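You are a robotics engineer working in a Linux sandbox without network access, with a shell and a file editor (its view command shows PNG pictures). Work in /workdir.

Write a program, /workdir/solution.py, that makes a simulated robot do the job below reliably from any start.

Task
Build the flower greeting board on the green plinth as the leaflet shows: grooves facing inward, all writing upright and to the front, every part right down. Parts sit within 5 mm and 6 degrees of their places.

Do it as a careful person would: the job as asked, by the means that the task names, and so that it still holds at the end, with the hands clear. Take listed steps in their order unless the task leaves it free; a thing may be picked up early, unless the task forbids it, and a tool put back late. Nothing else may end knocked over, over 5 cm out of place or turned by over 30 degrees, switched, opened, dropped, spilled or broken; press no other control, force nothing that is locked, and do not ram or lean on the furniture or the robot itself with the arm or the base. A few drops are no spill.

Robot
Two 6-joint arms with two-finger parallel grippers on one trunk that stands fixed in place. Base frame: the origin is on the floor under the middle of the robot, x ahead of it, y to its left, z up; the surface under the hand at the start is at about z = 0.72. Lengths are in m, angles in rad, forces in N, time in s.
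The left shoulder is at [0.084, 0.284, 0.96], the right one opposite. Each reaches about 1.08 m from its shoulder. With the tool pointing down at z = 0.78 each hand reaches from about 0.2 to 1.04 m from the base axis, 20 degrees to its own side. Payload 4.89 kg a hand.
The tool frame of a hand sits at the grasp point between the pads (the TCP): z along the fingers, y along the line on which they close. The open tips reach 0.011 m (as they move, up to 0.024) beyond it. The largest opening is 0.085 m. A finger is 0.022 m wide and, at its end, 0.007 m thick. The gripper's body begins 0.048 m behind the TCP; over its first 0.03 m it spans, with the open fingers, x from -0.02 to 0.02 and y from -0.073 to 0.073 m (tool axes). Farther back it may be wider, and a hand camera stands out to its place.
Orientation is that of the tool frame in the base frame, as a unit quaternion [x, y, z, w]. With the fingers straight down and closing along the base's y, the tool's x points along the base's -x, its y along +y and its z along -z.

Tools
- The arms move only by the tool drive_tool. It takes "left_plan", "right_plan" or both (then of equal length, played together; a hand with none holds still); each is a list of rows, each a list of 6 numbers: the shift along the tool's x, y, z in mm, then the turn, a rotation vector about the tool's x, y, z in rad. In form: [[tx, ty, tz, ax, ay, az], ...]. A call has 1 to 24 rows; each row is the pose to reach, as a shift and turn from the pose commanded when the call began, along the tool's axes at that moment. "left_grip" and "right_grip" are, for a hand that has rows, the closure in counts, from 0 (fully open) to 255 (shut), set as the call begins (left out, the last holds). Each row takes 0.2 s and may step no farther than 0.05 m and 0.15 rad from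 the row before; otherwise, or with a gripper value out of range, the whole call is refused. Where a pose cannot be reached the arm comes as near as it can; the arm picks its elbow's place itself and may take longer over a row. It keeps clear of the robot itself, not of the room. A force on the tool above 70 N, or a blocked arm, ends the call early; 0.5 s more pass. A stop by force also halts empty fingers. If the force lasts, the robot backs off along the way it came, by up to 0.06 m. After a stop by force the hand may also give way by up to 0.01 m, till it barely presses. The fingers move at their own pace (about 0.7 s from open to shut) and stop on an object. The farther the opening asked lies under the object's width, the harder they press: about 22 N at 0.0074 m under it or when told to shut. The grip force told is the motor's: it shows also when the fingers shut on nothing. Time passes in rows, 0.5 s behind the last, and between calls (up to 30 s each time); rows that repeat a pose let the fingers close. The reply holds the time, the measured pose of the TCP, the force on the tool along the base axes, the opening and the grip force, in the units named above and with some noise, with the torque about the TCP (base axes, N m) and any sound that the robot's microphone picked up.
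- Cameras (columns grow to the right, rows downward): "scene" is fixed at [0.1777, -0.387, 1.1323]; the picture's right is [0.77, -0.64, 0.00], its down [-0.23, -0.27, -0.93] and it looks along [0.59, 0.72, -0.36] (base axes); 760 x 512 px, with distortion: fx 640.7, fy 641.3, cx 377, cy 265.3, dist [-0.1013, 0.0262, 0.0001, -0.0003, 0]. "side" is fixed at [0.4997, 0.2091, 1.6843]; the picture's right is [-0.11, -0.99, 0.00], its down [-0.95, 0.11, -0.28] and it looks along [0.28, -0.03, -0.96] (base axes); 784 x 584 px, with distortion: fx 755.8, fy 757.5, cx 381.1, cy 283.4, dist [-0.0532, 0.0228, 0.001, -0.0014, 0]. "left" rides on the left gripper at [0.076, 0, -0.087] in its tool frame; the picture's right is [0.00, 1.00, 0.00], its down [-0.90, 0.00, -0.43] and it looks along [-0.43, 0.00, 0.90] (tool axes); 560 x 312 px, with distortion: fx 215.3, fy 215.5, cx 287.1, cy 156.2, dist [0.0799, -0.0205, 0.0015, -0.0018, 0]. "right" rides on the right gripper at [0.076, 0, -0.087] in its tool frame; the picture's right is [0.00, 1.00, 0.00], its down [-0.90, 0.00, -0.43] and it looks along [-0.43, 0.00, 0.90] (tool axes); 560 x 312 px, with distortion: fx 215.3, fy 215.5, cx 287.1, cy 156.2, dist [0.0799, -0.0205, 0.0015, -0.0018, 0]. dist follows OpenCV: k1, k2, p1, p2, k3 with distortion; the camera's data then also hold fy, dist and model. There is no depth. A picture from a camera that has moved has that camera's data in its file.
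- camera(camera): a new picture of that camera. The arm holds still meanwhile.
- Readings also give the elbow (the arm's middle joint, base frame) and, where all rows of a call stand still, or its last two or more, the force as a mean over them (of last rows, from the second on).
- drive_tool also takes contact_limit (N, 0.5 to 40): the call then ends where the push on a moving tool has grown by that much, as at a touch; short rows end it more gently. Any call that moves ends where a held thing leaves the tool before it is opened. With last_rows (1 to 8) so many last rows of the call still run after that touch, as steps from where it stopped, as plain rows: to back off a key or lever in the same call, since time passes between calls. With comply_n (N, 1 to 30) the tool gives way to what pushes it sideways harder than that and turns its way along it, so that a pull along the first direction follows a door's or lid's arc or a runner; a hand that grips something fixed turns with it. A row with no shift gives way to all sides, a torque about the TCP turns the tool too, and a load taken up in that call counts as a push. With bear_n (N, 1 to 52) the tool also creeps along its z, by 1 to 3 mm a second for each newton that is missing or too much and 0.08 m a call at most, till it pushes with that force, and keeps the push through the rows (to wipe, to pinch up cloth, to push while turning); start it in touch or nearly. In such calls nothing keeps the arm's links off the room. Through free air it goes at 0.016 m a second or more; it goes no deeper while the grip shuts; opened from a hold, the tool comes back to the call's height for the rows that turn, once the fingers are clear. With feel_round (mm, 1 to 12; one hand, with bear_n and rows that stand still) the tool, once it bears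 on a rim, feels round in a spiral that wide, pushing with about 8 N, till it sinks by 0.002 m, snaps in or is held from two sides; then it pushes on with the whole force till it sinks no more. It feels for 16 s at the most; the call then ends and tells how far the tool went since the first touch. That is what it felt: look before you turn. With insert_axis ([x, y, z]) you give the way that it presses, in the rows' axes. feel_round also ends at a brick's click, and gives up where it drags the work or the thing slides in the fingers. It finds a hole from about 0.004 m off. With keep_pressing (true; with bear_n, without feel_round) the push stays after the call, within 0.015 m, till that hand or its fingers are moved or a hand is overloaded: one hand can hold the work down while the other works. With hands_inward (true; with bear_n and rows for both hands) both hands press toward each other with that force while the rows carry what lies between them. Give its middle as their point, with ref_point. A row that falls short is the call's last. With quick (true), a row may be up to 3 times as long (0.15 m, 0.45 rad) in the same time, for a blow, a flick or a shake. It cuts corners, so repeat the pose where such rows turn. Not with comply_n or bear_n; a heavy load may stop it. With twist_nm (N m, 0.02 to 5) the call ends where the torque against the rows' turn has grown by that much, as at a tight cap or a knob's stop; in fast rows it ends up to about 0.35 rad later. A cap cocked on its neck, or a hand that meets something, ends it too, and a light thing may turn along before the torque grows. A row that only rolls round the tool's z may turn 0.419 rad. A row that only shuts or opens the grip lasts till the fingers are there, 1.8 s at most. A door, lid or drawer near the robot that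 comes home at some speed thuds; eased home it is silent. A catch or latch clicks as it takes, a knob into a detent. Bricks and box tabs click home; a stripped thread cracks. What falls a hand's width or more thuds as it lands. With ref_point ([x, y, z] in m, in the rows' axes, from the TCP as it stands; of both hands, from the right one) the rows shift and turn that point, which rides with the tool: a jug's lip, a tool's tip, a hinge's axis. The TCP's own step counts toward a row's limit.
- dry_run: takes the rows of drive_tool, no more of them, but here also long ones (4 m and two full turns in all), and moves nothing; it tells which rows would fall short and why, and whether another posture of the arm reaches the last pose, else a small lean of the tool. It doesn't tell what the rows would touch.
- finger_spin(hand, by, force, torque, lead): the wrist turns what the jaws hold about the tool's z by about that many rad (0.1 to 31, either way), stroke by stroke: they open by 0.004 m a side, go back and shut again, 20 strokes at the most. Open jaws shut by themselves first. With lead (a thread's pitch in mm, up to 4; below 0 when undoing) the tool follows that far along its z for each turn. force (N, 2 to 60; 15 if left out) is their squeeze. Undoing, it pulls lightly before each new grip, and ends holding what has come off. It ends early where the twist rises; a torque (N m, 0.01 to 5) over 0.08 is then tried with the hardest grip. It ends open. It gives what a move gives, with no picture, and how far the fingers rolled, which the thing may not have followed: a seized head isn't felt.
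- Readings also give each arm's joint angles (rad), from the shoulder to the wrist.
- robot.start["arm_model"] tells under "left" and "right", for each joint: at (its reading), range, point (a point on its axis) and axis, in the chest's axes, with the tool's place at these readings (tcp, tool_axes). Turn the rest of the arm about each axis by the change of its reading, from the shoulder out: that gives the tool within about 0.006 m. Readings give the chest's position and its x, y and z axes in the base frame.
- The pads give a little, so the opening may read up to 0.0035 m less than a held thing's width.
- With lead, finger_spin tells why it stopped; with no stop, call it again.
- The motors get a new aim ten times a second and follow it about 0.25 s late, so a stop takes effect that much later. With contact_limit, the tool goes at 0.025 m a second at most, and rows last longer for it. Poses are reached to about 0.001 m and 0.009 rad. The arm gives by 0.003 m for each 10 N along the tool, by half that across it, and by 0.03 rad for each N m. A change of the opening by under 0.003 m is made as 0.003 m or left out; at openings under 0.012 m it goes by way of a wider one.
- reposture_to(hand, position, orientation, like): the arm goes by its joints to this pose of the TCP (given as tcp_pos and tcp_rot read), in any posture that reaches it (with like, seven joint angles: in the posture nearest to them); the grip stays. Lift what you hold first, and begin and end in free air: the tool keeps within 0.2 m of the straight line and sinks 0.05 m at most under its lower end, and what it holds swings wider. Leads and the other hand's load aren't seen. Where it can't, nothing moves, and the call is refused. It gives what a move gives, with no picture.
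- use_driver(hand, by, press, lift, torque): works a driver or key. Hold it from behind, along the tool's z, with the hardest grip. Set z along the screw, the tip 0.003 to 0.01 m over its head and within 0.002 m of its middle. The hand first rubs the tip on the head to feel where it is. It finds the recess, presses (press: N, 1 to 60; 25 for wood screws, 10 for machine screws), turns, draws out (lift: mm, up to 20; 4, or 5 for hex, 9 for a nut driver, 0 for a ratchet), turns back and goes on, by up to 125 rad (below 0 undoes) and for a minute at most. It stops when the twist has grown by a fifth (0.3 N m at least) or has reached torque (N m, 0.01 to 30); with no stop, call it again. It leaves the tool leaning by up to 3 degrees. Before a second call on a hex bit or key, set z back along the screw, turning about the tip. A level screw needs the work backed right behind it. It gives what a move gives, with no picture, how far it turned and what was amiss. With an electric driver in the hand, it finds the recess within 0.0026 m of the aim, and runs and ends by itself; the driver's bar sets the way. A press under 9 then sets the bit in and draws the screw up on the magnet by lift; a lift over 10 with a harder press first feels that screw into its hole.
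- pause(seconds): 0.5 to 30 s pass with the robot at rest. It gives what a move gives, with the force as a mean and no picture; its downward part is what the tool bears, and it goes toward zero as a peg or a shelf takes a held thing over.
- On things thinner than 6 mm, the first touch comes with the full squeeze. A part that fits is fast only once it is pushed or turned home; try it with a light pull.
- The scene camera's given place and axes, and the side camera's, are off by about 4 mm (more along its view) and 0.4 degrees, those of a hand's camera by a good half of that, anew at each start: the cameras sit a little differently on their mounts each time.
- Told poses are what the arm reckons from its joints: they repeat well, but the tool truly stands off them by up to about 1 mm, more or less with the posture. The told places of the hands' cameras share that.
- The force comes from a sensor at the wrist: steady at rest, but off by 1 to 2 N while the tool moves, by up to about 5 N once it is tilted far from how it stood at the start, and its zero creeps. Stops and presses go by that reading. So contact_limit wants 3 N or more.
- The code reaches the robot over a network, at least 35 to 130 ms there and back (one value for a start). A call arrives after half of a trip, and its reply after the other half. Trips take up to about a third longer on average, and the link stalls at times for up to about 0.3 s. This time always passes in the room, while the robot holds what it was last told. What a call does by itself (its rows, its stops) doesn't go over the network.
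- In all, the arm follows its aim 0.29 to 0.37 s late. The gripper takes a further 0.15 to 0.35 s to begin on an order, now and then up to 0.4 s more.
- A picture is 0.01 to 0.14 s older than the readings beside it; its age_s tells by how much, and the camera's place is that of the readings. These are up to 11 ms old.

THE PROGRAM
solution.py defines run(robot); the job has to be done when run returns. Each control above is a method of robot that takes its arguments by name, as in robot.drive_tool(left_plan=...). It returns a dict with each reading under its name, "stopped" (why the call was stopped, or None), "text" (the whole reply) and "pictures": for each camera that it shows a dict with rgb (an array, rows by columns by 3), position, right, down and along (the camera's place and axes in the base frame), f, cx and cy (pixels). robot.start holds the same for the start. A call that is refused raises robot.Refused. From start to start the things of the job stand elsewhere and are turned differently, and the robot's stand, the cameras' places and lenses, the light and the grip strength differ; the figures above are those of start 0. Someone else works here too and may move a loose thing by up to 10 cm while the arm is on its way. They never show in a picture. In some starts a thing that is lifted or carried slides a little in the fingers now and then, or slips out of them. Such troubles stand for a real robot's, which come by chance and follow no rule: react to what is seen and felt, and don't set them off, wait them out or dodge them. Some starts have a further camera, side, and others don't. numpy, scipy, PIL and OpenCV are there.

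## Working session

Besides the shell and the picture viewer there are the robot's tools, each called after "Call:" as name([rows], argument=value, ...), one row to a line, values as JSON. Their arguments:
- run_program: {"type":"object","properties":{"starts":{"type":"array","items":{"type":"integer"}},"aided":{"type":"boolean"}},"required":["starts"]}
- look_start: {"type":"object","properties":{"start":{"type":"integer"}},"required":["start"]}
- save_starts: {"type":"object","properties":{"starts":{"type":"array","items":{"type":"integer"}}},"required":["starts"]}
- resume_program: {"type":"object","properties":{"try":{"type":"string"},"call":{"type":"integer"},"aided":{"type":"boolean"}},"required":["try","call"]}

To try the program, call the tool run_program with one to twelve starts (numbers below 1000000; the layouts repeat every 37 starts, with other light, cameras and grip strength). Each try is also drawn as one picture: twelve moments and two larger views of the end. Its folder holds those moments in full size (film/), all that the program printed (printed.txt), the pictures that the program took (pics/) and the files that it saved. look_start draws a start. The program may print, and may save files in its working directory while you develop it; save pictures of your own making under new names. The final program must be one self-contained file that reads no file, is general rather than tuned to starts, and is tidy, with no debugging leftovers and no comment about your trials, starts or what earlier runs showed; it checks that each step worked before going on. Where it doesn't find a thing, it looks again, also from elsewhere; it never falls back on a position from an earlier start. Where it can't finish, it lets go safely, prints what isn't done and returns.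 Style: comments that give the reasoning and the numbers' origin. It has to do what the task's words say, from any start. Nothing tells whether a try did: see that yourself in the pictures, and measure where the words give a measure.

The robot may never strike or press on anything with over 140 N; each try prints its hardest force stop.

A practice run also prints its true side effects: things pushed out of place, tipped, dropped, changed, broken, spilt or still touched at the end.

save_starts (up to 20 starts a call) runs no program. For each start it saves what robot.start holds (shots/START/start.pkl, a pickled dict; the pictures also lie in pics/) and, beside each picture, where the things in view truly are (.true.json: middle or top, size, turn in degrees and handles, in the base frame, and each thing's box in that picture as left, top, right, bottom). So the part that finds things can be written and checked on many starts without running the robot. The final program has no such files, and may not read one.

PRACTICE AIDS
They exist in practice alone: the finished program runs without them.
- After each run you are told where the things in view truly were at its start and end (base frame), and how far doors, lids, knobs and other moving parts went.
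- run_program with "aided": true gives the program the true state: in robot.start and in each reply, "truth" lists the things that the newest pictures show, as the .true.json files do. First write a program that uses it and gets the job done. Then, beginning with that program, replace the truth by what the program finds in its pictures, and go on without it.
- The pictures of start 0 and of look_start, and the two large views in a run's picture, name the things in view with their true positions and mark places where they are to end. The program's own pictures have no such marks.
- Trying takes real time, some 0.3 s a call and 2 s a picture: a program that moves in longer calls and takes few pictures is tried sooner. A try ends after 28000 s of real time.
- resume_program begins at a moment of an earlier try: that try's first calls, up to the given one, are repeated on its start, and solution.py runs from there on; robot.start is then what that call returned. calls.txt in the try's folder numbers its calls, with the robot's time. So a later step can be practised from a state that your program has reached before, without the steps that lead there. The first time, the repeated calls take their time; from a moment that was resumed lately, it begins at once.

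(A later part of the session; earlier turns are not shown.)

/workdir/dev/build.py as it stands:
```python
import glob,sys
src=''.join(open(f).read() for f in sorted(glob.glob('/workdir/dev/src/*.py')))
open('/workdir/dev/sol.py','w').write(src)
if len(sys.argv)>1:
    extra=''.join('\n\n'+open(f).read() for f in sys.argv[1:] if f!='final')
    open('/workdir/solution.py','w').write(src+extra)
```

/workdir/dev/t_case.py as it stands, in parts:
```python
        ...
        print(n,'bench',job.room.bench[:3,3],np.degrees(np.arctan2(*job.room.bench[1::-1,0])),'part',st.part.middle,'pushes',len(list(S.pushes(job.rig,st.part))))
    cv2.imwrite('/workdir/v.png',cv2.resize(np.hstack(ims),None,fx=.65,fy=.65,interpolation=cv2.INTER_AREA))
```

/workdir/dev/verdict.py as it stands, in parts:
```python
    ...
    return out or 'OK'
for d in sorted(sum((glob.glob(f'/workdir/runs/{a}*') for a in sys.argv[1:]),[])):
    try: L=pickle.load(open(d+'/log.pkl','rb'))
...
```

Call:
run_program(starts=[220,245,251,254], aided=true)

```text
start 220: the program ran to its end; ended at 1462 s after 587 calls; force stops 0; side effects: none; picture: runs/044_start220/film.png
truly, at the start (base frame, m): green plinth middle [0.589, -0.532, 0.734], turned 50.0 degrees; red lettered panel middle [0.653, -0.221, 0.759], turned -135.0 degrees; blue lettered panel middle [0.698, -0.266, 0.759], turned -135.0 degrees; gold grooved post middle [0.439, -0.601, 0.812], turned 135.0 degrees; yellow posy middle [0.458, -0.51, 0.748], turned 28.0 degrees; gold grooved post middle [0.382, -0.657, 0.812], turned 135.0 degrees; yellow posy middle [0.246, -0.624, 0.748], turned -43.0 degrees; pink flower crown middle [0.47, -0.371, 0.751], turned 50.0 degrees; white name card middle [0.329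, -0.548, 0.745], turned -135.0 degrees; cream light bud middle [0.225, -0.875, 0.752], turned -135.0 degrees; rose lamp leaflet middle [0.335, -1.056, 0.853], turned -135.0 degrees; wide red petal cup middle [0.281, -0.818, 0.747], turned -135.0 degrees; pale green calyx middle [0.165, -0.818, 0.738], turned -135.0 degrees; round lamp base middle [0.114, -0.947, 0.745], turned -135.0 degrees; sleeve with two leaves middle [0.227, -0.757, 0.747], turned -135.0 degrees; white battery with a red end middle [0.053, -0.824, 0.733], turned -135.0 degrees
truly, at the end (base frame, m): green plinth middle [0.589, -0.533, 0.734], turned 50.0 degrees; red lettered panel middle [0.573, -0.52, 0.781], turned 50.0 degrees; blue lettered panel middle [0.573, -0.52, 0.847], turned 50.0 degrees; gold grooved post middle [0.509, -0.596, 0.812], turned 50.0 degrees; yellow posy middle [0.554, -0.618, 0.756], turned -135.0 degrees; gold grooved post middle [0.638, -0.443, 0.812], turned -130.0 degrees; yellow posy middle [0.667, -0.483, 0.756], turned -41.0 degrees; pink flower crown middle [0.574, -0.52, 0.914], turned 50.0 degrees; flower board leaflet middle [0.841, -0.56, 0.853], turned -135.0 degrees
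the blue panel slipped out of the right hand; trying again
the crown cannot be made out in the fingers; trying again
the name card slipped out of the right hand; trying again
no hand could take the name card where it was; trying again
no hand could take the name card where it was; trying again
The board is built.

start 245: the program ran to its end; ended at 879 s after 414 calls; force stops 0; side effects: none; picture: runs/044_start245/film.png
truly, at the start (base frame, m): green plinth middle [0.656, -0.453, 0.734], turned 59.0 degrees; red lettered panel middle [0.653, -0.221, 0.759], turned -135.0 degrees; blue lettered panel middle [0.698, -0.266, 0.759], turned -135.0 degrees; gold grooved post middle [0.439, -0.601, 0.812], turned 135.0 degrees; yellow posy middle [0.415, -0.537, 0.748], turned 114.0 degrees; gold grooved post middle [0.382, -0.657, 0.812], turned 135.0 degrees; yellow posy middle [0.522, -0.593, 0.748], turned 177.0 degrees; pink flower crown middle [0.444, -0.413, 0.751], turned -133.0 degrees; white name card middle [0.329, -0.548, 0.745], turned -135.0 degrees; stem with a brass nut middle [0.343, -0.756, 0.772], turned -135.0 degrees; wide red petal cup middle [0.281, -0.818, 0.747], turned -135.0 degrees; sleeve with two leaves middle [0.227, -0.757, 0.747], turned -135.0 degrees; narrow pink petal cup middle [0.285, -0.698, 0.749], turned -135.0 degrees; cream light bud middle [0.225, -0.875, 0.752], turned -135.0 degrees; pale green calyx middle [0.165, -0.818, 0.738], turned -135.0 degrees; rose lamp leaflet middle [0.335, -1.056, 0.853], turned -135.0 degrees
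truly, at the end (base frame, m): green plinth middle [0.656, -0.453, 0.734], turned 59.0 degrees; red lettered panel middle [0.639, -0.442, 0.781], turned 59.0 degrees; blue lettered panel middle [0.639, -0.443, 0.847], turned 58.0 degrees; gold grooved post middle [0.587, -0.528, 0.812], turned 59.0 degrees; yellow posy middle [0.633, -0.542, 0.756], turned 50.0 degrees; gold grooved post middle [0.691, -0.357, 0.812], turned -121.0 degrees; yellow posy middle [0.725, -0.392, 0.756], turned -45.0 degrees; pink flower crown middle [0.638, -0.443, 0.914], turned -121.0 degrees; flower board leaflet middle [0.819, -0.581, 0.853], turned -136.0 degrees
The board is built.

start 251: the program ran to its end; ended at 841 s after 404 calls; force stops 0; side effects: none; picture: runs/044_start251/film.png
truly, at the start (base frame, m): green plinth middle [0.797, 0.325, 0.734], turned 96.0 degrees; red lettered panel middle [0.618, 0.455, 0.759], turned -90.0 degrees; blue lettered panel middle [0.682, 0.455, 0.759], turned -90.0 degrees; gold grooved post middle [0.735, 0.035, 0.812], turned -180.0 degrees; yellow posy middle [0.828, 0.116, 0.748], turned 124.0 degrees; gold grooved post middle [0.735, -0.045, 0.812], turned -180.0 degrees; yellow posy middle [0.782, -0.023, 0.748], turned 47.0 degrees; pink flower crown middle [0.64, 0.201, 0.751], turned -98.0 degrees; white name card middle [0.62, -0.005, 0.745], turned -90.0 degrees; narrow pink petal cup middle [0.695, -0.142, 0.749], turned -90.0 degrees; sleeve with two leaves middle [0.695, -0.225, 0.747], turned -90.0 degrees; stem with a brass nut middle [0.777, -0.142, 0.772], turned -90.0 degrees; wide red petal cup middle [0.777, -0.23, 0.747], turned -90.0 degrees; pale green calyx middle [0.695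, -0.312, 0.738], turned -90.0 degrees; cream light bud middle [0.777, -0.31, 0.752], turned -90.0 degrees; white battery with a red end middle [0.62, -0.395, 0.733], turned -90.0 degrees
truly, at the end (base frame, m): green plinth middle [0.758, 0.325, 0.734], turned 79.0 degrees; red lettered panel middle [0.739, 0.329, 0.781], turned 79.0 degrees; blue lettered panel middle [0.739, 0.328, 0.847], turned 79.0 degrees; gold grooved post middle [0.719, 0.231, 0.812], turned 79.0 degrees; yellow posy middle [0.769, 0.233, 0.756], turned -130.0 degrees; gold grooved post middle [0.758, 0.427, 0.812], turned -102.0 degrees; yellow posy middle [0.803, 0.406, 0.756], turned -170.0 degrees; pink flower crown middle [0.739, 0.328, 0.914], turned -101.0 degrees; white name card middle [0.787, 0.319, 0.758], turned 79.0 degrees; narrow pink petal cup middle [0.695, -0.142, 0.749], turned -90.0 degrees; sleeve with two leaves middle [0.695, -0.225, 0.747], turned -90.0 degrees
The board is built.

start 254: the program ran to its end; ended at 871 s after 402 calls; force stops 0; side effects: none; picture: runs/044_start254/film.png
truly, at the start (base frame, m): green plinth middle [0.648, -0.469, 0.734], turned -131.0 degrees; red lettered panel middle [0.653, -0.221, 0.759], turned -135.0 degrees; blue lettered panel middle [0.698, -0.266, 0.759], turned -135.0 degrees; gold grooved post middle [0.439, -0.601, 0.812], turned 135.0 degrees; yellow posy middle [0.467, -0.752, 0.748], turned 18.0 degrees; gold grooved post middle [0.382, -0.657, 0.812], turned 135.0 degrees; yellow posy middle [0.51, -0.452, 0.748], turned 33.0 degrees; pink flower crown middle [0.448, -0.409, 0.751], turned -145.0 degrees; white name card middle [0.329, -0.548, 0.745], turned -135.0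 degrees; rose lamp leaflet middle [0.335, -1.056, 0.853], turned -135.0 degrees; wide red petal cup middle [0.281, -0.818, 0.747], turned -135.0 degrees; cream light bud middle [0.225, -0.875, 0.752], turned -135.0 degrees; stem with a brass nut middle [0.343, -0.756, 0.772], turned -135.0 degrees; sleeve with two leaves middle [0.227, -0.757, 0.747], turned -135.0 degrees; narrow pink petal cup middle [0.285, -0.698, 0.749], turned -135.0 degrees; pale green calyx middle [0.165, -0.818, 0.738], turned -135.0 degrees
truly, at the end (base frame, m): green plinth middle [0.648, -0.469, 0.734], turned -131.0 degrees; red lettered panel middle [0.663, -0.482, 0.781], turned -131.0 degrees; blue lettered panel middle [0.663, -0.482, 0.847], turned -132.0 degrees; gold grooved post middle [0.596, -0.557, 0.812], turned 49.0 degrees; yellow posy middle [0.569, -0.516, 0.756], turned 176.0 degrees; gold grooved post middle [0.729, -0.407, 0.812], turned -131.0 degrees; yellow posy middle [0.685, -0.384, 0.756], turned -76.0 degrees; pink flower crown middle [0.662, -0.482, 0.914], turned 49.0 degrees; white name card middle [0.625, -0.449, 0.758], turned -131.0 degrees; flower board leaflet middle [0.834, -0.55, 0.853], turned -133.0 degrees
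The board is built.
```

```bash
cd /workdir/dev; export PYTHONPATH=.:$PYTHONPATH; python verdict.py 044; grep -n "crown" ../runs/044_start220/debug.txt | cut -c1-190 | head -20
```

```text
044_start220 OK  587 1462s END cpu 429 rss 900
     222  ! drive the blue panel slipped out of the right hand
     310  ! gauge the crown cannot be made out in the fingers
     443  handed right -> left
     457  handed left -> right
     460  ! drive the name card slipped out of the right hand
     476  ! NO PICK
     489  NUDGED [-30.5 -9.3 -14.8]
     497  ! attempt no hand could take the name card where it was
     506  ! NO PICK
     520  NUDGED [-116.2 26.4 0.0]
     528  ! attempt no hand could take the name card where it was
     560  handed left -> right
044_start245 OK  414  879s END cpu 171 rss 629
     371  handed right -> left
     384  handed left -> right
044_start251 OK  404  841s END cpu 179 rss 611
      98  pushed True [0.0 35.0 -0.0 -0.0 -0.0 -350.0] got [3.0 38.7 0.1 0.9 0.5 -295.4]
044_start254 OK  402  870s END cpu 181 rss 762
     367  handed right -> left
     381  handed left -> right
57: 276  622s STEP crown
59: 291  655s  recognise crown True 0.79 ri81/125 le180/204 ri175/205 e35/49 err[0.4 -0.8 -1.1] yaw -179.9 tilt 0.5/0
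60: 291  655s  found crown True 3 err[0.4 -0.8 -0.7] yaw -179.9 tilt 0.5/0
62: 310  695s  ! gauge the crown cannot be made out in the fingers
63: 311  700s STEP crown
66: 334  732s  sits crown True 0.81 ri73/89 sc92/109 si88/94 le165/203 e21/37 [0.7 -0.6 1.2 -31.5 0.2 4.4] None
67: 334  732s DONE crown err[-0.4 0.6 0.1] yaw 0.4 tilt 1.8/0 cpu 158
134: 584 1451s  sits crown True 0.84 ri139/161 ri152/170 sc97/115 si100/113 e29/41 [0.2 -0.3 1.1 -5.1 -0.1 4.8] None
```

```bash
cd /workdir/dev; export PYTHONPATH=.:$PYTHONPATH; python build.py final; python lint.py; awk 'length>120' ../solution.py | head; wc -l ../solution.py; cat > judge.py <<'E'
"""judge.py 'text of the truly-at-the-end line' : parts against their seats"""
import sys,re,numpy as np
WANT={'post':[(-100,20,92),(100,20,92)],'red lett':[(0,20,61)],'blue lett':[(0,20,127)],'crown':[(0,20,194)],'yellow posy':[(-88,-28,36),(88,-28,36)],'name card':[(0,-30,38)]}
for line in sys.stdin:
    T=[dict(name=n,centre=eval(c),yaw=float(y)) for n,c,y in re.findall(r'([a-z ]+) middle (\[.*?\]), turned (\S+)',line)]
    if not T: continue
    p=[t for t in T if 'plinth' in t['name']][0]; a=np.radians(p['yaw']); R=np.array([[np.cos(a),np.sin(a),0],[-np.sin(a),np.cos(a),0],[0,0,1]]); out=[]
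    for k,ws in WANT.items():
        for w in ws:
            c=[(R@(np.array(t['centre'])-[*p['centre'][:2],.72])*1000-w,t) for t in T if k in t['name']]
            if not c: out.append(k+'?'); continue
            d,t=min(c,key=lambda x:np.linalg.norm(x[0])); y=(t['yaw']-p['yaw']-(180 if w[0]==100 else 0)+180)%360-180
            if k=='crown' : y=(y+90)%180-90
            if 'posy' in k: y=0
            out.append('%s %.1f/%d'%(k.split()[0],np.linalg.norm(d),y))
    print(' '.join(out))
E
```

```text
unused top run
unused local side_scores score
2378 ../solution.py
```

Call:
run_program(starts=[1034,2007,3013,4005])

```text
start 1034: the program ran to its end; ended at 1007 s after 442 calls; force stops 0; side effects: none; picture: runs/045_start1034/film.png
truly, at the start (base frame, m): green plinth middle [0.589, -0.532, 0.734], turned 50.0 degrees; red lettered panel middle [0.653, -0.221, 0.759], turned -135.0 degrees; blue lettered panel middle [0.698, -0.266, 0.759], turned -135.0 degrees; gold grooved post middle [0.439, -0.601, 0.812], turned 135.0 degrees; yellow posy middle [0.458, -0.51, 0.748], turned 28.0 degrees; gold grooved post middle [0.382, -0.657, 0.812], turned 135.0 degrees; yellow posy middle [0.246, -0.624, 0.748], turned -43.0 degrees; pink flower crown middle [0.47, -0.371, 0.751], turned 50.0 degrees; white name card middle [0.329, -0.548, 0.745], turned -135.0 degrees; cream light bud middle [0.225, -0.875, 0.752], turned -135.0 degrees; rose lamp leaflet middle [0.335, -1.056, 0.853], turned -135.0 degrees; wide red petal cup middle [0.281, -0.818, 0.747], turned -135.0 degrees; pale green calyx middle [0.165, -0.818, 0.738], turned -135.0 degrees; round lamp base middle [0.114, -0.947, 0.745], turned -135.0 degrees; sleeve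 with two leaves middle [0.227, -0.757, 0.747], turned -135.0 degrees; white battery with a red end middle [0.053, -0.824, 0.733], turned -135.0 degrees
truly, at the end (base frame, m): green plinth middle [0.589, -0.532, 0.734], turned 50.0 degrees; red lettered panel middle [0.573, -0.52, 0.781], turned 50.0 degrees; blue lettered panel middle [0.573, -0.52, 0.847], turned 50.0 degrees; gold grooved post middle [0.638, -0.443, 0.812], turned -130.0 degrees; yellow posy middle [0.554, -0.618, 0.756], turned 131.0 degrees; gold grooved post middle [0.509, -0.596, 0.812], turned 50.0 degrees; yellow posy middle [0.667, -0.483, 0.756], turned -47.0 degrees; pink flower crown middle [0.573, -0.52, 0.914], turned -130.0 degrees; white name card middle [0.612, -0.551, 0.758], turned 50.0 degrees; flower board leaflet middle [0.841, -0.56, 0.853], turned -135.0 degrees
the posy has moved; trying again
The board is built.

start 2007: the program ran to its end; ended at 788 s after 407 calls; force stops 0; side effects: none; picture: runs/045_start2007/film.png
truly, at the start (base frame, m): green plinth middle [0.842, -0.274, 0.734], turned -144.0 degrees; red lettered panel middle [0.9, 0.027, 0.759], turned -135.0 degrees; blue lettered panel middle [0.945, -0.019, 0.759], turned -135.0 degrees; gold grooved post middle [0.686, -0.353, 0.812], turned 135.0 degrees; yellow posy middle [0.565, -0.254, 0.748], turned 171.0 degrees; gold grooved post middle [0.629, -0.41, 0.812], turned 135.0 degrees; yellow posy middle [0.737, -0.202, 0.748], turned 85.0 degrees; pink flower crown middle [0.694, -0.147, 0.751], turned -135.0 degrees; white name card middle [0.576, -0.3, 0.745], turned -135.0 degrees; narrow pink petal cup middle [0.533, -0.45, 0.749], turned -135.0 degrees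; sleeve with two leaves middle [0.474, -0.509, 0.747], turned -135.0 degrees; stem with a brass nut middle [0.591, -0.508, 0.772], turned -135.0 degrees; wide red petal cup middle [0.528, -0.57, 0.747], turned -135.0 degrees; pale green calyx middle [0.412, -0.571, 0.738], turned -135.0 degrees; cream light bud middle [0.472, -0.627, 0.752], turned -135.0 degrees; white battery with a red end middle [0.301, -0.576, 0.733], turned -135.0 degrees
truly, at the end (base frame, m): green plinth middle [0.842, -0.274, 0.734], turned -144.0 degrees; red lettered panel middle [0.854, -0.289, 0.781], turned -144.0 degrees; blue lettered panel middle [0.854, -0.29, 0.847], turned -144.0 degrees; gold grooved post middle [0.935, -0.231, 0.812], turned -144.0 degrees; yellow posy middle [0.897, -0.2, 0.756], turned 154.0 degrees; gold grooved post middle [0.772, -0.349, 0.812], turned 36.0 degrees; yellow posy middle [0.754, -0.303, 0.756], turned 31.0 degrees; pink flower crown middle [0.853, -0.29, 0.914], turned 36.0 degrees; white name card middle [0.825, -0.249, 0.758], turned -144.0 degrees; narrow pink petal cup middle [0.533, -0.45, 0.749], turned -135.0 degrees; stem with a brass nut middle [0.591, -0.508, 0.772], turned -135.0 degrees; sleeve with two leaves middle [0.474, -0.509, 0.747], turned -135.0 degrees; wide red petal cup middle [0.528, -0.57, 0.747], turned -135.0 degrees; cream light bud middle [0.472, -0.627, 0.752], turned -135.0 degrees
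The board is built.

start 3013: the program ran to its end; ended at 774 s after 385 calls; force stops 0; side effects: none; picture: runs/045_start3013/film.png
truly, at the start (base frame, m): green plinth middle [0.8, 0.153, 0.734], turned -97.0 degrees; red lettered panel middle [0.618, 0.355, 0.759], turned -90.0 degrees; blue lettered panel middle [0.682, 0.355, 0.759], turned -90.0 degrees; gold grooved post middle [0.735, -0.065, 0.812], turned -180.0 degrees; yellow posy middle [0.696, 0.109, 0.748], turned 18.0 degrees; gold grooved post middle [0.735, -0.145, 0.812], turned -180.0 degrees; yellow posy middle [0.596, -0.242, 0.748], turned 118.0 degrees; pink flower crown middle [0.591, 0.097, 0.751], turned -86.0 degrees; white name card middle [0.62, -0.105, 0.745], turned -90.0 degrees; narrow pink petal cup middle [0.695, -0.242, 0.749], turned -90.0 degrees; sleeve with two leaves middle [0.695, -0.325, 0.747], turned -90.0 degrees; stem with a brass nut middle [0.777, -0.242, 0.772], turned -90.0 degrees; wide red petal cup middle [0.777, -0.33, 0.747], turned -90.0 degrees; pale green calyx middle [0.695, -0.412, 0.738], turned -90.0 degrees; cream light bud middle [0.777, -0.41, 0.752], turned -90.0 degrees; white battery with a red end middle [0.62, -0.495, 0.733], turned -90.0 degrees
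truly, at the end (base frame, m): green plinth middle [0.8, 0.153, 0.734], turned -97.0 degrees; red lettered panel middle [0.82, 0.152, 0.781], turned -97.0 degrees; blue lettered panel middle [0.819, 0.151, 0.847], turned -97.0 degrees; gold grooved post middle [0.832, 0.25, 0.812], turned -97.0 degrees; yellow posy middle [0.783, 0.244, 0.756], turned 9.0 degrees; gold grooved post middle [0.807, 0.051, 0.812], turned 83.0 degrees; yellow posy middle [0.761, 0.069, 0.756], turned -173.0 degrees; pink flower crown middle [0.819, 0.151, 0.914], turned -97.0 degrees; white name card middle [0.77, 0.157, 0.758], turned -97.0 degrees; narrow pink petal cup middle [0.695, -0.242, 0.749], turned -90.0 degrees; sleeve with two leaves middle [0.695, -0.325, 0.747], turned -90.0 degrees; stem with a brass nut middle [0.777, -0.242, 0.772], turned -90.0 degrees
The board is built.

start 4005: the program ran to its end; ended at 876 s after 430 calls; force stops 0; side effects: none; picture: runs/045_start4005/film.png
truly, at the start (base frame, m): green plinth middle [0.842, -0.274, 0.734], turned -144.0 degrees; red lettered panel middle [0.9, 0.027, 0.759], turned -135.0 degrees; blue lettered panel middle [0.945, -0.019, 0.759], turned -135.0 degrees; gold grooved post middle [0.686, -0.353, 0.812], turned 135.0 degrees; yellow posy middle [0.565, -0.254, 0.748], turned 171.0 degrees; gold grooved post middle [0.629, -0.41, 0.812], turned 135.0 degrees; yellow posy middle [0.737, -0.202, 0.748], turned 85.0 degrees; pink flower crown middle [0.694, -0.147, 0.751], turned -135.0 degrees; white name card middle [0.576, -0.3, 0.745], turned -135.0 degrees; narrow pink petal cup middle [0.533, -0.45, 0.749], turned -135.0 degrees; sleeve with two leaves middle [0.474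, -0.509, 0.747], turned -135.0 degrees; stem with a brass nut middle [0.591, -0.508, 0.772], turned -135.0 degrees; wide red petal cup middle [0.528, -0.57, 0.747], turned -135.0 degrees; pale green calyx middle [0.412, -0.571, 0.738], turned -135.0 degrees; cream light bud middle [0.472, -0.627, 0.752], turned -135.0 degrees; white battery with a red end middle [0.301, -0.576, 0.733], turned -135.0 degrees
truly, at the end (base frame, m): green plinth middle [0.842, -0.274, 0.734], turned -144.0 degrees; red lettered panel middle [0.854, -0.29, 0.781], turned -144.0 degrees; blue lettered panel middle [0.854, -0.29, 0.847], turned -144.0 degrees; gold grooved post middle [0.935, -0.231, 0.812], turned -144.0 degrees; yellow posy middle [0.897, -0.2, 0.756], turned 176.0 degrees; gold grooved post middle [0.773, -0.349, 0.812], turned 36.0 degrees; yellow posy middle [0.754, -0.303, 0.756], turned 147.0 degrees; pink flower crown middle [0.854, -0.291, 0.914], turned -144.0 degrees; white name card middle [0.825, -0.249, 0.758], turned -144.0 degrees; narrow pink petal cup middle [0.533, -0.45, 0.749], turned -135.0 degrees; stem with a brass nut middle [0.591, -0.508, 0.772], turned -135.0 degrees; sleeve with two leaves middle [0.474, -0.509, 0.747], turned -135.0 degrees
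the crown slipped out of the right hand; trying again
The board is built.
```

```bash
cd /workdir/dev; python judge.py <<'E'
green plinth middle [0.589, -0.532, 0.734], turned 50.0 degrees; red lettered panel middle [0.573, -0.52, 0.781], turned 50.0 degrees; blue lettered panel middle [0.573, -0.52, 0.847], turned 50.0 degrees; gold grooved post middle [0.638, -0.443, 0.812], turned -130.0 degrees; yellow posy middle [0.554, -0.618, 0.756], turned 131.0 degrees; gold grooved post middle [0.509, -0.596, 0.812], turned 50.0 degrees; yellow posy middle [0.667, -0.483, 0.756], turned -47.0 degrees; pink flower crown middle [0.573, -0.52, 0.914], turned -130.0 degrees; white name card middle [0.612, -0.551, 0.758], turned 50.0 degrees
green plinth middle [0.842, -0.274, 0.734], turned -144.0 degrees; red lettered panel middle [0.854, -0.289, 0.781], turned -144.0 degrees; blue lettered panel middle [0.854, -0.29, 0.847], turned -144.0 degrees; gold grooved post middle [0.935, -0.231, 0.812], turned -144.0 degrees; yellow posy middle [0.897, -0.2, 0.756], turned 154.0 degrees; gold grooved post middle [0.772, -0.349, 0.812], turned 36.0 degrees; yellow posy middle [0.754, -0.303, 0.756], turned 31.0 degrees; pink flower crown middle [0.853, -0.29, 0.914], turned 36.0 degrees; white name card middle [0.825, -0.249, 0.758], turned -144.0 degrees
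green plinth middle [0.8, 0.153, 0.734], turned -97.0 degrees; red lettered panel middle [0.82, 0.152, 0.781], turned -97.0 degrees; blue lettered panel middle [0.819, 0.151, 0.847], turned -97.0 degrees; gold grooved post middle [0.832, 0.25, 0.812], turned -97.0 degrees; yellow posy middle [0.783, 0.244, 0.756], turned 9.0 degrees; gold grooved post middle [0.807, 0.051, 0.812], turned 83.0 degrees; yellow posy middle [0.761, 0.069, 0.756], turned -173.0 degrees; pink flower crown middle [0.819, 0.151, 0.914], turned -97.0 degrees; white name card middle [0.77, 0.157, 0.758], turned -97.0 degrees
green plinth middle [0.842, -0.274, 0.734], turned -144.0 degrees; red lettered panel middle [0.854, -0.29, 0.781], turned -144.0 degrees; blue lettered panel middle [0.854, -0.29, 0.847], turned -144.0 degrees; gold grooved post middle [0.935, -0.231, 0.812], turned -144.0 degrees; yellow posy middle [0.897, -0.2, 0.756], turned 176.0 degrees; gold grooved post middle [0.773, -0.349, 0.812], turned 36.0 degrees; yellow posy middle [0.754, -0.303, 0.756], turned 147.0 degrees; pink flower crown middle [0.854, -0.291, 0.914], turned -144.0 degrees; white name card middle [0.825, -0.249, 0.758], turned -144.0 degrees
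E
cat > ends.py <<'E'
"""ends.py RUN : the last two review pictures of each try"""
import sys,glob,cv2,numpy as np
rows=[]
for d in sorted(glob.glob(f'/workdir/runs/{sys.argv[1]}*')):
    f=[p for p in sorted(glob.glob(d+'/pics/*.png'),key=lambda p:int(p.split('/')[-1].split('_')[0])) if 'left' in p or 'right' in p][-2:]
    r=np.hstack([cv2.resize(cv2.imread(p),(400,223),interpolation=cv2.INTER_AREA)[::-1,::-1] for p in f]).copy(); cv2.putText(r,d.split('start')[1],(5,20),0,.7,(0,255,0),2); rows.append(r)
rows+= [0*rows[0]]*(len(rows)%2)
cv2.imwrite('/workdir/v.png',np.vstack([np.hstack(rows[i:i+2]) for i in range(0,len(rows),2)]))
E
python ends.py 045
```

```text
post 0.5/0 post 0.5/0 red 1.1/0 blue 1.1/0 crown 1.1/0 yellow 0.6/0 yellow 0.4/0 name 0.3/0
post 0.5/0 post 0.9/0 red 1.2/0 blue 0.3/0 crown 0.8/0 yellow 0.5/0 yellow 0.4/0 name 1.0/0
post 0.2/0 post 0.7/0 red 1.4/0 blue 1.0/0 crown 1.0/0 yellow 0.3/0 yellow 0.5/0 name 0.4/0
post 0.5/0 post 0.2/0 red 0.3/0 blue 0.3/0 crown 0.9/0 yellow 0.5/0 yellow 0.4/0 name 1.0/0
```

View /workdir/v.png

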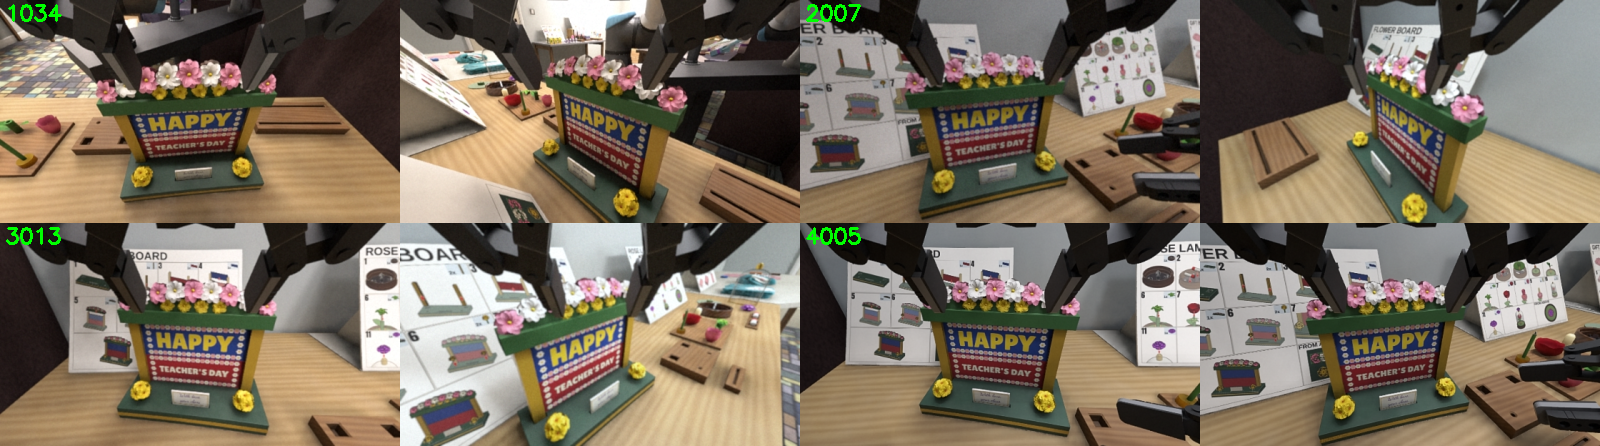

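Call:
run_program(starts=[5005,6017,7022,8010])

```text
start 5005: the program ran to its end; ended at 881 s after 444 calls; force stops 0; side effects: none; picture: runs/046_start5005/film.png
truly, at the start (base frame, m): green plinth middle [0.886, -0.212, 0.734], turned -137.0 degrees; red lettered panel middle [0.9, 0.026, 0.759], turned -135.0 degrees; blue lettered panel middle [0.945, -0.019, 0.759], turned -135.0 degrees; gold grooved post middle [0.686, -0.354, 0.812], turned 135.0 degrees; yellow posy middle [0.656, -0.15, 0.748], turned 33.0 degrees; gold grooved post middle [0.629, -0.41, 0.812], turned 135.0 degrees; yellow posy middle [0.755, -0.37, 0.748], turned -13.0 degrees; pink flower crown middle [0.731, -0.185, 0.751], turned -123.0 degrees; white name card middle [0.576, -0.301, 0.745], turned -135.0 degrees; narrow pink petal cup middle [0.532, -0.45, 0.749], turned -135.0 degrees; stem with a brass nut middle [0.59, -0.508, 0.772], turned -135.0 degrees; sleeve with two leaves middle [0.474, -0.509, 0.747], turned -135.0 degrees; wide red petal cup middle [0.528, -0.571, 0.747], turned -135.0 degrees; cream light bud middle [0.472, -0.627, 0.752], turned -135.0 degrees; pale green calyx middle [0.412, -0.571, 0.738], turned -135.0 degrees; rose lamp leaflet middle [0.582, -0.809, 0.853], turned -135.0 degrees
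truly, at the end (base frame, m): green plinth middle [0.886, -0.212, 0.734], turned -137.0 degrees; red lettered panel middle [0.898, -0.227, 0.781], turned -137.0 degrees; blue lettered panel middle [0.899, -0.227, 0.847], turned -137.0 degrees; gold grooved post middle [0.826, -0.295, 0.812], turned 43.0 degrees; yellow posy middle [0.802, -0.252, 0.756], turned 150.0 degrees; gold grooved post middle [0.972, -0.158, 0.812], turned -137.0 degrees; yellow posy middle [0.931, -0.132, 0.756], turned -2.0 degrees; pink flower crown middle [0.899, -0.226, 0.914], turned 43.0 degrees; white name card middle [0.865, -0.19, 0.758], turned -137.0 degrees; narrow pink petal cup middle [0.532, -0.45, 0.749], turned -135.0 degrees; stem with a brass nut middle [0.59, -0.508, 0.772], turned -135.0 degrees; sleeve with two leaves middle [0.474, -0.509, 0.747], turned -135.0 degrees; wide red petal cup middle [0.528, -0.571, 0.747], turned -135.0 degrees; pale green calyx middle [0.412, -0.571, 0.738], turned -135.0 degrees; cream light bud middle [0.472, -0.627, 0.752], turned -135.0 degrees; flower board leaflet middle [1.084, -0.29, 0.853], turned -131.0 degrees
The board is built.

start 6017: the program ran to its end; ended at 1150 s after 482 calls; force stops 0; side effects: none; picture: runs/046_start6017/film.png
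truly, at the start (base frame, m): green plinth middle [0.656, -0.453, 0.734], turned 59.0 degrees; red lettered panel middle [0.653, -0.221, 0.759], turned -135.0 degrees; blue lettered panel middle [0.698, -0.266, 0.759], turned -135.0 degrees; gold grooved post middle [0.439, -0.601, 0.812], turned 135.0 degrees; yellow posy middle [0.415, -0.537, 0.748], turned 114.0 degrees; gold grooved post middle [0.382, -0.657, 0.812], turned 135.0 degrees; yellow posy middle [0.522, -0.593, 0.748], turned 177.0 degrees; pink flower crown middle [0.444, -0.413, 0.751], turned -133.0 degrees; white name card middle [0.329, -0.548, 0.745], turned -135.0 degrees; stem with a brass nut middle [0.343, -0.756, 0.772], turned -135.0 degrees; wide red petal cup middle [0.281, -0.818, 0.747], turned -135.0 degrees; sleeve with two leaves middle [0.227, -0.757, 0.747], turned -135.0 degrees; narrow pink petal cup middle [0.285, -0.698, 0.749], turned -135.0 degrees; cream light bud middle [0.225, -0.875, 0.752], turned -135.0 degrees; pale green calyx middle [0.165, -0.818, 0.738], turned -135.0 degrees; rose lamp leaflet middle [0.335, -1.056, 0.853], turned -135.0 degrees
truly, at the end (base frame, m): green plinth middle [0.656, -0.453, 0.734], turned 59.0 degrees; red lettered panel middle [0.639, -0.442, 0.781], turned 59.0 degrees; blue lettered panel middle [0.639, -0.442, 0.847], turned 59.0 degrees; gold grooved post middle [0.587, -0.528, 0.812], turned 59.0 degrees; yellow posy middle [0.634, -0.542, 0.756], turned 42.0 degrees; gold grooved post middle [0.691, -0.357, 0.812], turned -121.0 degrees; yellow posy middle [0.726, -0.392, 0.756], turned -111.0 degrees; pink flower crown middle [0.639, -0.442, 0.914], turned -121.0 degrees; flower board leaflet middle [0.819, -0.581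, 0.853], turned -136.0 degrees
The board is built.

start 7022: the program ran to its end; ended at 892 s after 410 calls; force stops 0; side effects: none; picture: runs/046_start7022/film.png
truly, at the start (base frame, m): green plinth middle [0.797, 0.325, 0.734], turned 96.0 degrees; red lettered panel middle [0.618, 0.455, 0.759], turned -90.0 degrees; blue lettered panel middle [0.682, 0.455, 0.759], turned -90.0 degrees; gold grooved post middle [0.735, 0.035, 0.812], turned -180.0 degrees; yellow posy middle [0.828, 0.116, 0.748], turned 124.0 degrees; gold grooved post middle [0.735, -0.045, 0.812], turned -180.0 degrees; yellow posy middle [0.782, -0.023, 0.748], turned 47.0 degrees; pink flower crown middle [0.64, 0.201, 0.751], turned -98.0 degrees; white name card middle [0.62, -0.005, 0.745], turned -90.0 degrees; narrow pink petal cup middle [0.695, -0.142, 0.749], turned -90.0 degrees; sleeve with two leaves middle [0.695, -0.225, 0.747], turned -90.0 degrees; stem with a brass nut middle [0.777, -0.142, 0.772], turned -90.0 degrees; wide red petal cup middle [0.777, -0.23, 0.747], turned -90.0 degrees; flower board leaflet middle [0.975, 0.366, 0.853], turned -90.0 degrees; pale green calyx middle [0.695, -0.312, 0.738], turned -90.0 degrees
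truly, at the end (base frame, m): green plinth middle [0.758, 0.325, 0.734], turned 79.0 degrees; red lettered panel middle [0.739, 0.329, 0.781], turned 79.0 degrees; blue lettered panel middle [0.739, 0.33, 0.847], turned 79.0 degrees; gold grooved post middle [0.758, 0.428, 0.812], turned -101.0 degrees; yellow posy middle [0.769, 0.234, 0.756], turned -122.0 degrees; gold grooved post middle [0.72, 0.231, 0.812], turned 79.0 degrees; yellow posy middle [0.803, 0.406, 0.756], turned -179.0 degrees; pink flower crown middle [0.739, 0.329, 0.914], turned 79.0 degrees; white name card middle [0.789, 0.319, 0.758], turned 79.0 degrees; narrow pink petal cup middle [0.695, -0.142, 0.749], turned -90.0 degrees; sleeve with two leaves middle [0.695, -0.225, 0.747], turned -90.0 degrees
The board is built.

start 8010: the program ran to its end; ended at 757 s after 382 calls; force stops 0; side effects: none; picture: runs/046_start8010/film.png
truly, at the start (base frame, m): green plinth middle [0.852, 0.175, 0.734], turned -93.0 degrees; red lettered panel middle [0.668, 0.405, 0.759], turned -90.0 degrees; blue lettered panel middle [0.732, 0.405, 0.759], turned -90.0 degrees; gold grooved post middle [0.785, -0.015, 0.812], turned -180.0 degrees; yellow posy middle [0.747, 0.13, 0.748], turned 154.0 degrees; gold grooved post middle [0.785, -0.095, 0.812], turned -180.0 degrees; yellow posy middle [0.623, 0.072, 0.748], turned 93.0 degrees; pink flower crown middle [0.67, 0.15, 0.751], turned -90.0 degrees; white name card middle [0.67, -0.055, 0.745], turned -90.0 degrees; narrow pink petal cup middle [0.745, -0.192, 0.749], turned -90.0 degrees; sleeve with two leaves middle [0.745, -0.275, 0.747], turned -90.0 degrees; stem with a brass nut middle [0.827, -0.192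, 0.772], turned -90.0 degrees
truly, at the end (base frame, m): green plinth middle [0.852, 0.175, 0.734], turned -93.0 degrees; red lettered panel middle [0.872, 0.174, 0.781], turned -93.0 degrees; blue lettered panel middle [0.871, 0.175, 0.847], turned -93.0 degrees; gold grooved post middle [0.876, 0.274, 0.812], turned -93.0 degrees; yellow posy middle [0.828, 0.264, 0.756], turned 122.0 degrees; gold grooved post middle [0.867, 0.074, 0.812], turned 87.0 degrees; yellow posy middle [0.82, 0.088, 0.756], turned 95.0 degrees; pink flower crown middle [0.871, 0.174, 0.914], turned -93.0 degrees; white name card middle [0.822, 0.177, 0.758], turned -93.0 degrees; narrow pink petal cup middle [0.745, -0.192, 0.749], turned -90.0 degrees; sleeve with two leaves middle [0.745, -0.275, 0.747], turned -90.0 degrees; stem with a brass nut middle [0.827, -0.192, 0.772], turned -90.0 degrees
The board is built.
```

```bash
cd /workdir/dev; python judge.py <<'E'
green plinth middle [0.886, -0.212, 0.734], turned -137.0 degrees; red lettered panel middle [0.898, -0.227, 0.781], turned -137.0 degrees; blue lettered panel middle [0.899, -0.227, 0.847], turned -137.0 degrees; gold grooved post middle [0.826, -0.295, 0.812], turned 43.0 degrees; yellow posy middle [0.802, -0.252, 0.756], turned 150.0 degrees; gold grooved post middle [0.972, -0.158, 0.812], turned -137.0 degrees; yellow posy middle [0.931, -0.132, 0.756], turned -2.0 degrees; pink flower crown middle [0.899, -0.226, 0.914], turned 43.0 degrees; white name card middle [0.865, -0.19, 0.758], turned -137.0 degrees
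green plinth middle [0.656, -0.453, 0.734], turned 59.0 degrees; red lettered panel middle [0.639, -0.442, 0.781], turned 59.0 degrees; blue lettered panel middle [0.639, -0.442, 0.847], turned 59.0 degrees; gold grooved post middle [0.587, -0.528, 0.812], turned 59.0 degrees; yellow posy middle [0.634, -0.542, 0.756], turned 42.0 degrees; gold grooved post middle [0.691, -0.357, 0.812], turned -121.0 degrees; yellow posy middle [0.726, -0.392, 0.756], turned -111.0 degrees; pink flower crown middle [0.639, -0.442, 0.914], turned -121.0 degrees
green plinth middle [0.758, 0.325, 0.734], turned 79.0 degrees; red lettered panel middle [0.739, 0.329, 0.781], turned 79.0 degrees; blue lettered panel middle [0.739, 0.33, 0.847], turned 79.0 degrees; gold grooved post middle [0.758, 0.428, 0.812], turned -101.0 degrees; yellow posy middle [0.769, 0.234, 0.756], turned -122.0 degrees; gold grooved post middle [0.72, 0.231, 0.812], turned 79.0 degrees; yellow posy middle [0.803, 0.406, 0.756], turned -179.0 degrees; pink flower crown middle [0.739, 0.329, 0.914], turned 79.0 degrees; white name card middle [0.789, 0.319, 0.758], turned 79.0 degrees
green plinth middle [0.852, 0.175, 0.734], turned -93.0 degrees; red lettered panel middle [0.872, 0.174, 0.781], turned -93.0 degrees; blue lettered panel middle [0.871, 0.175, 0.847], turned -93.0 degrees; gold grooved post middle [0.876, 0.274, 0.812], turned -93.0 degrees; yellow posy middle [0.828, 0.264, 0.756], turned 122.0 degrees; gold grooved post middle [0.867, 0.074, 0.812], turned 87.0 degrees; yellow posy middle [0.82, 0.088, 0.756], turned 95.0 degrees; pink flower crown middle [0.871, 0.174, 0.914], turned -93.0 degrees; white name card middle [0.822, 0.177, 0.758], turned -93.0 degrees
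E
cat > ends.py <<'E'
"""ends.py RUN.. : the last-but-one review picture of each try, enlarged"""
import sys,glob,cv2,numpy as np
rows=[]
for d in sum((sorted(glob.glob(f'/workdir/runs/{a}*')) for a in sys.argv[1:]),[]):
    p=[p for p in sorted(glob.glob(d+'/pics/*.png'),key=lambda p:int(p.split('/')[-1].split('_')[0])) if 'left' in p or 'right' in p][-2]
    r=cv2.resize(cv2.imread(p)[::-1,::-1][60:,120:440],None,fx=1.5,fy=1.5,interpolation=cv2.INTER_CUBIC); cv2.putText(r,d.split('start')[1],(5,20),0,.7,(0,255,0),2); rows.append(r)
rows+= [0*rows[0]]*(-len(rows)%4)
cv2.imwrite('/workdir/v.png',np.vstack([np.hstack(rows[i:i+4]) for i in range(0,len(rows),4)]))
E
python ends.py 045 046
```

```text
post 0.9/0 post 0.5/0 red 1.7/0 blue 0.7/0 crown 0.9/0 yellow 0.6/0 yellow 0.7/0 name 0.5/0
post 0.5/0 post 0.6/0 red 0.7/0 blue 0.7/0 crown 0.7/0 yellow 1.1/0 yellow 0.7/0 name card?
post 0.8/0 post 1.2/0 red 0.7/0 blue 1.3/0 crown 0.7/0 yellow 0.8/0 yellow 0.7/0 name 1.6/0
post 1.2/0 post 0.3/0 red 0.1/0 blue 1.4/0 crown 1.0/0 yellow 0.7/0 yellow 0.8/0 name 0.4/0
```

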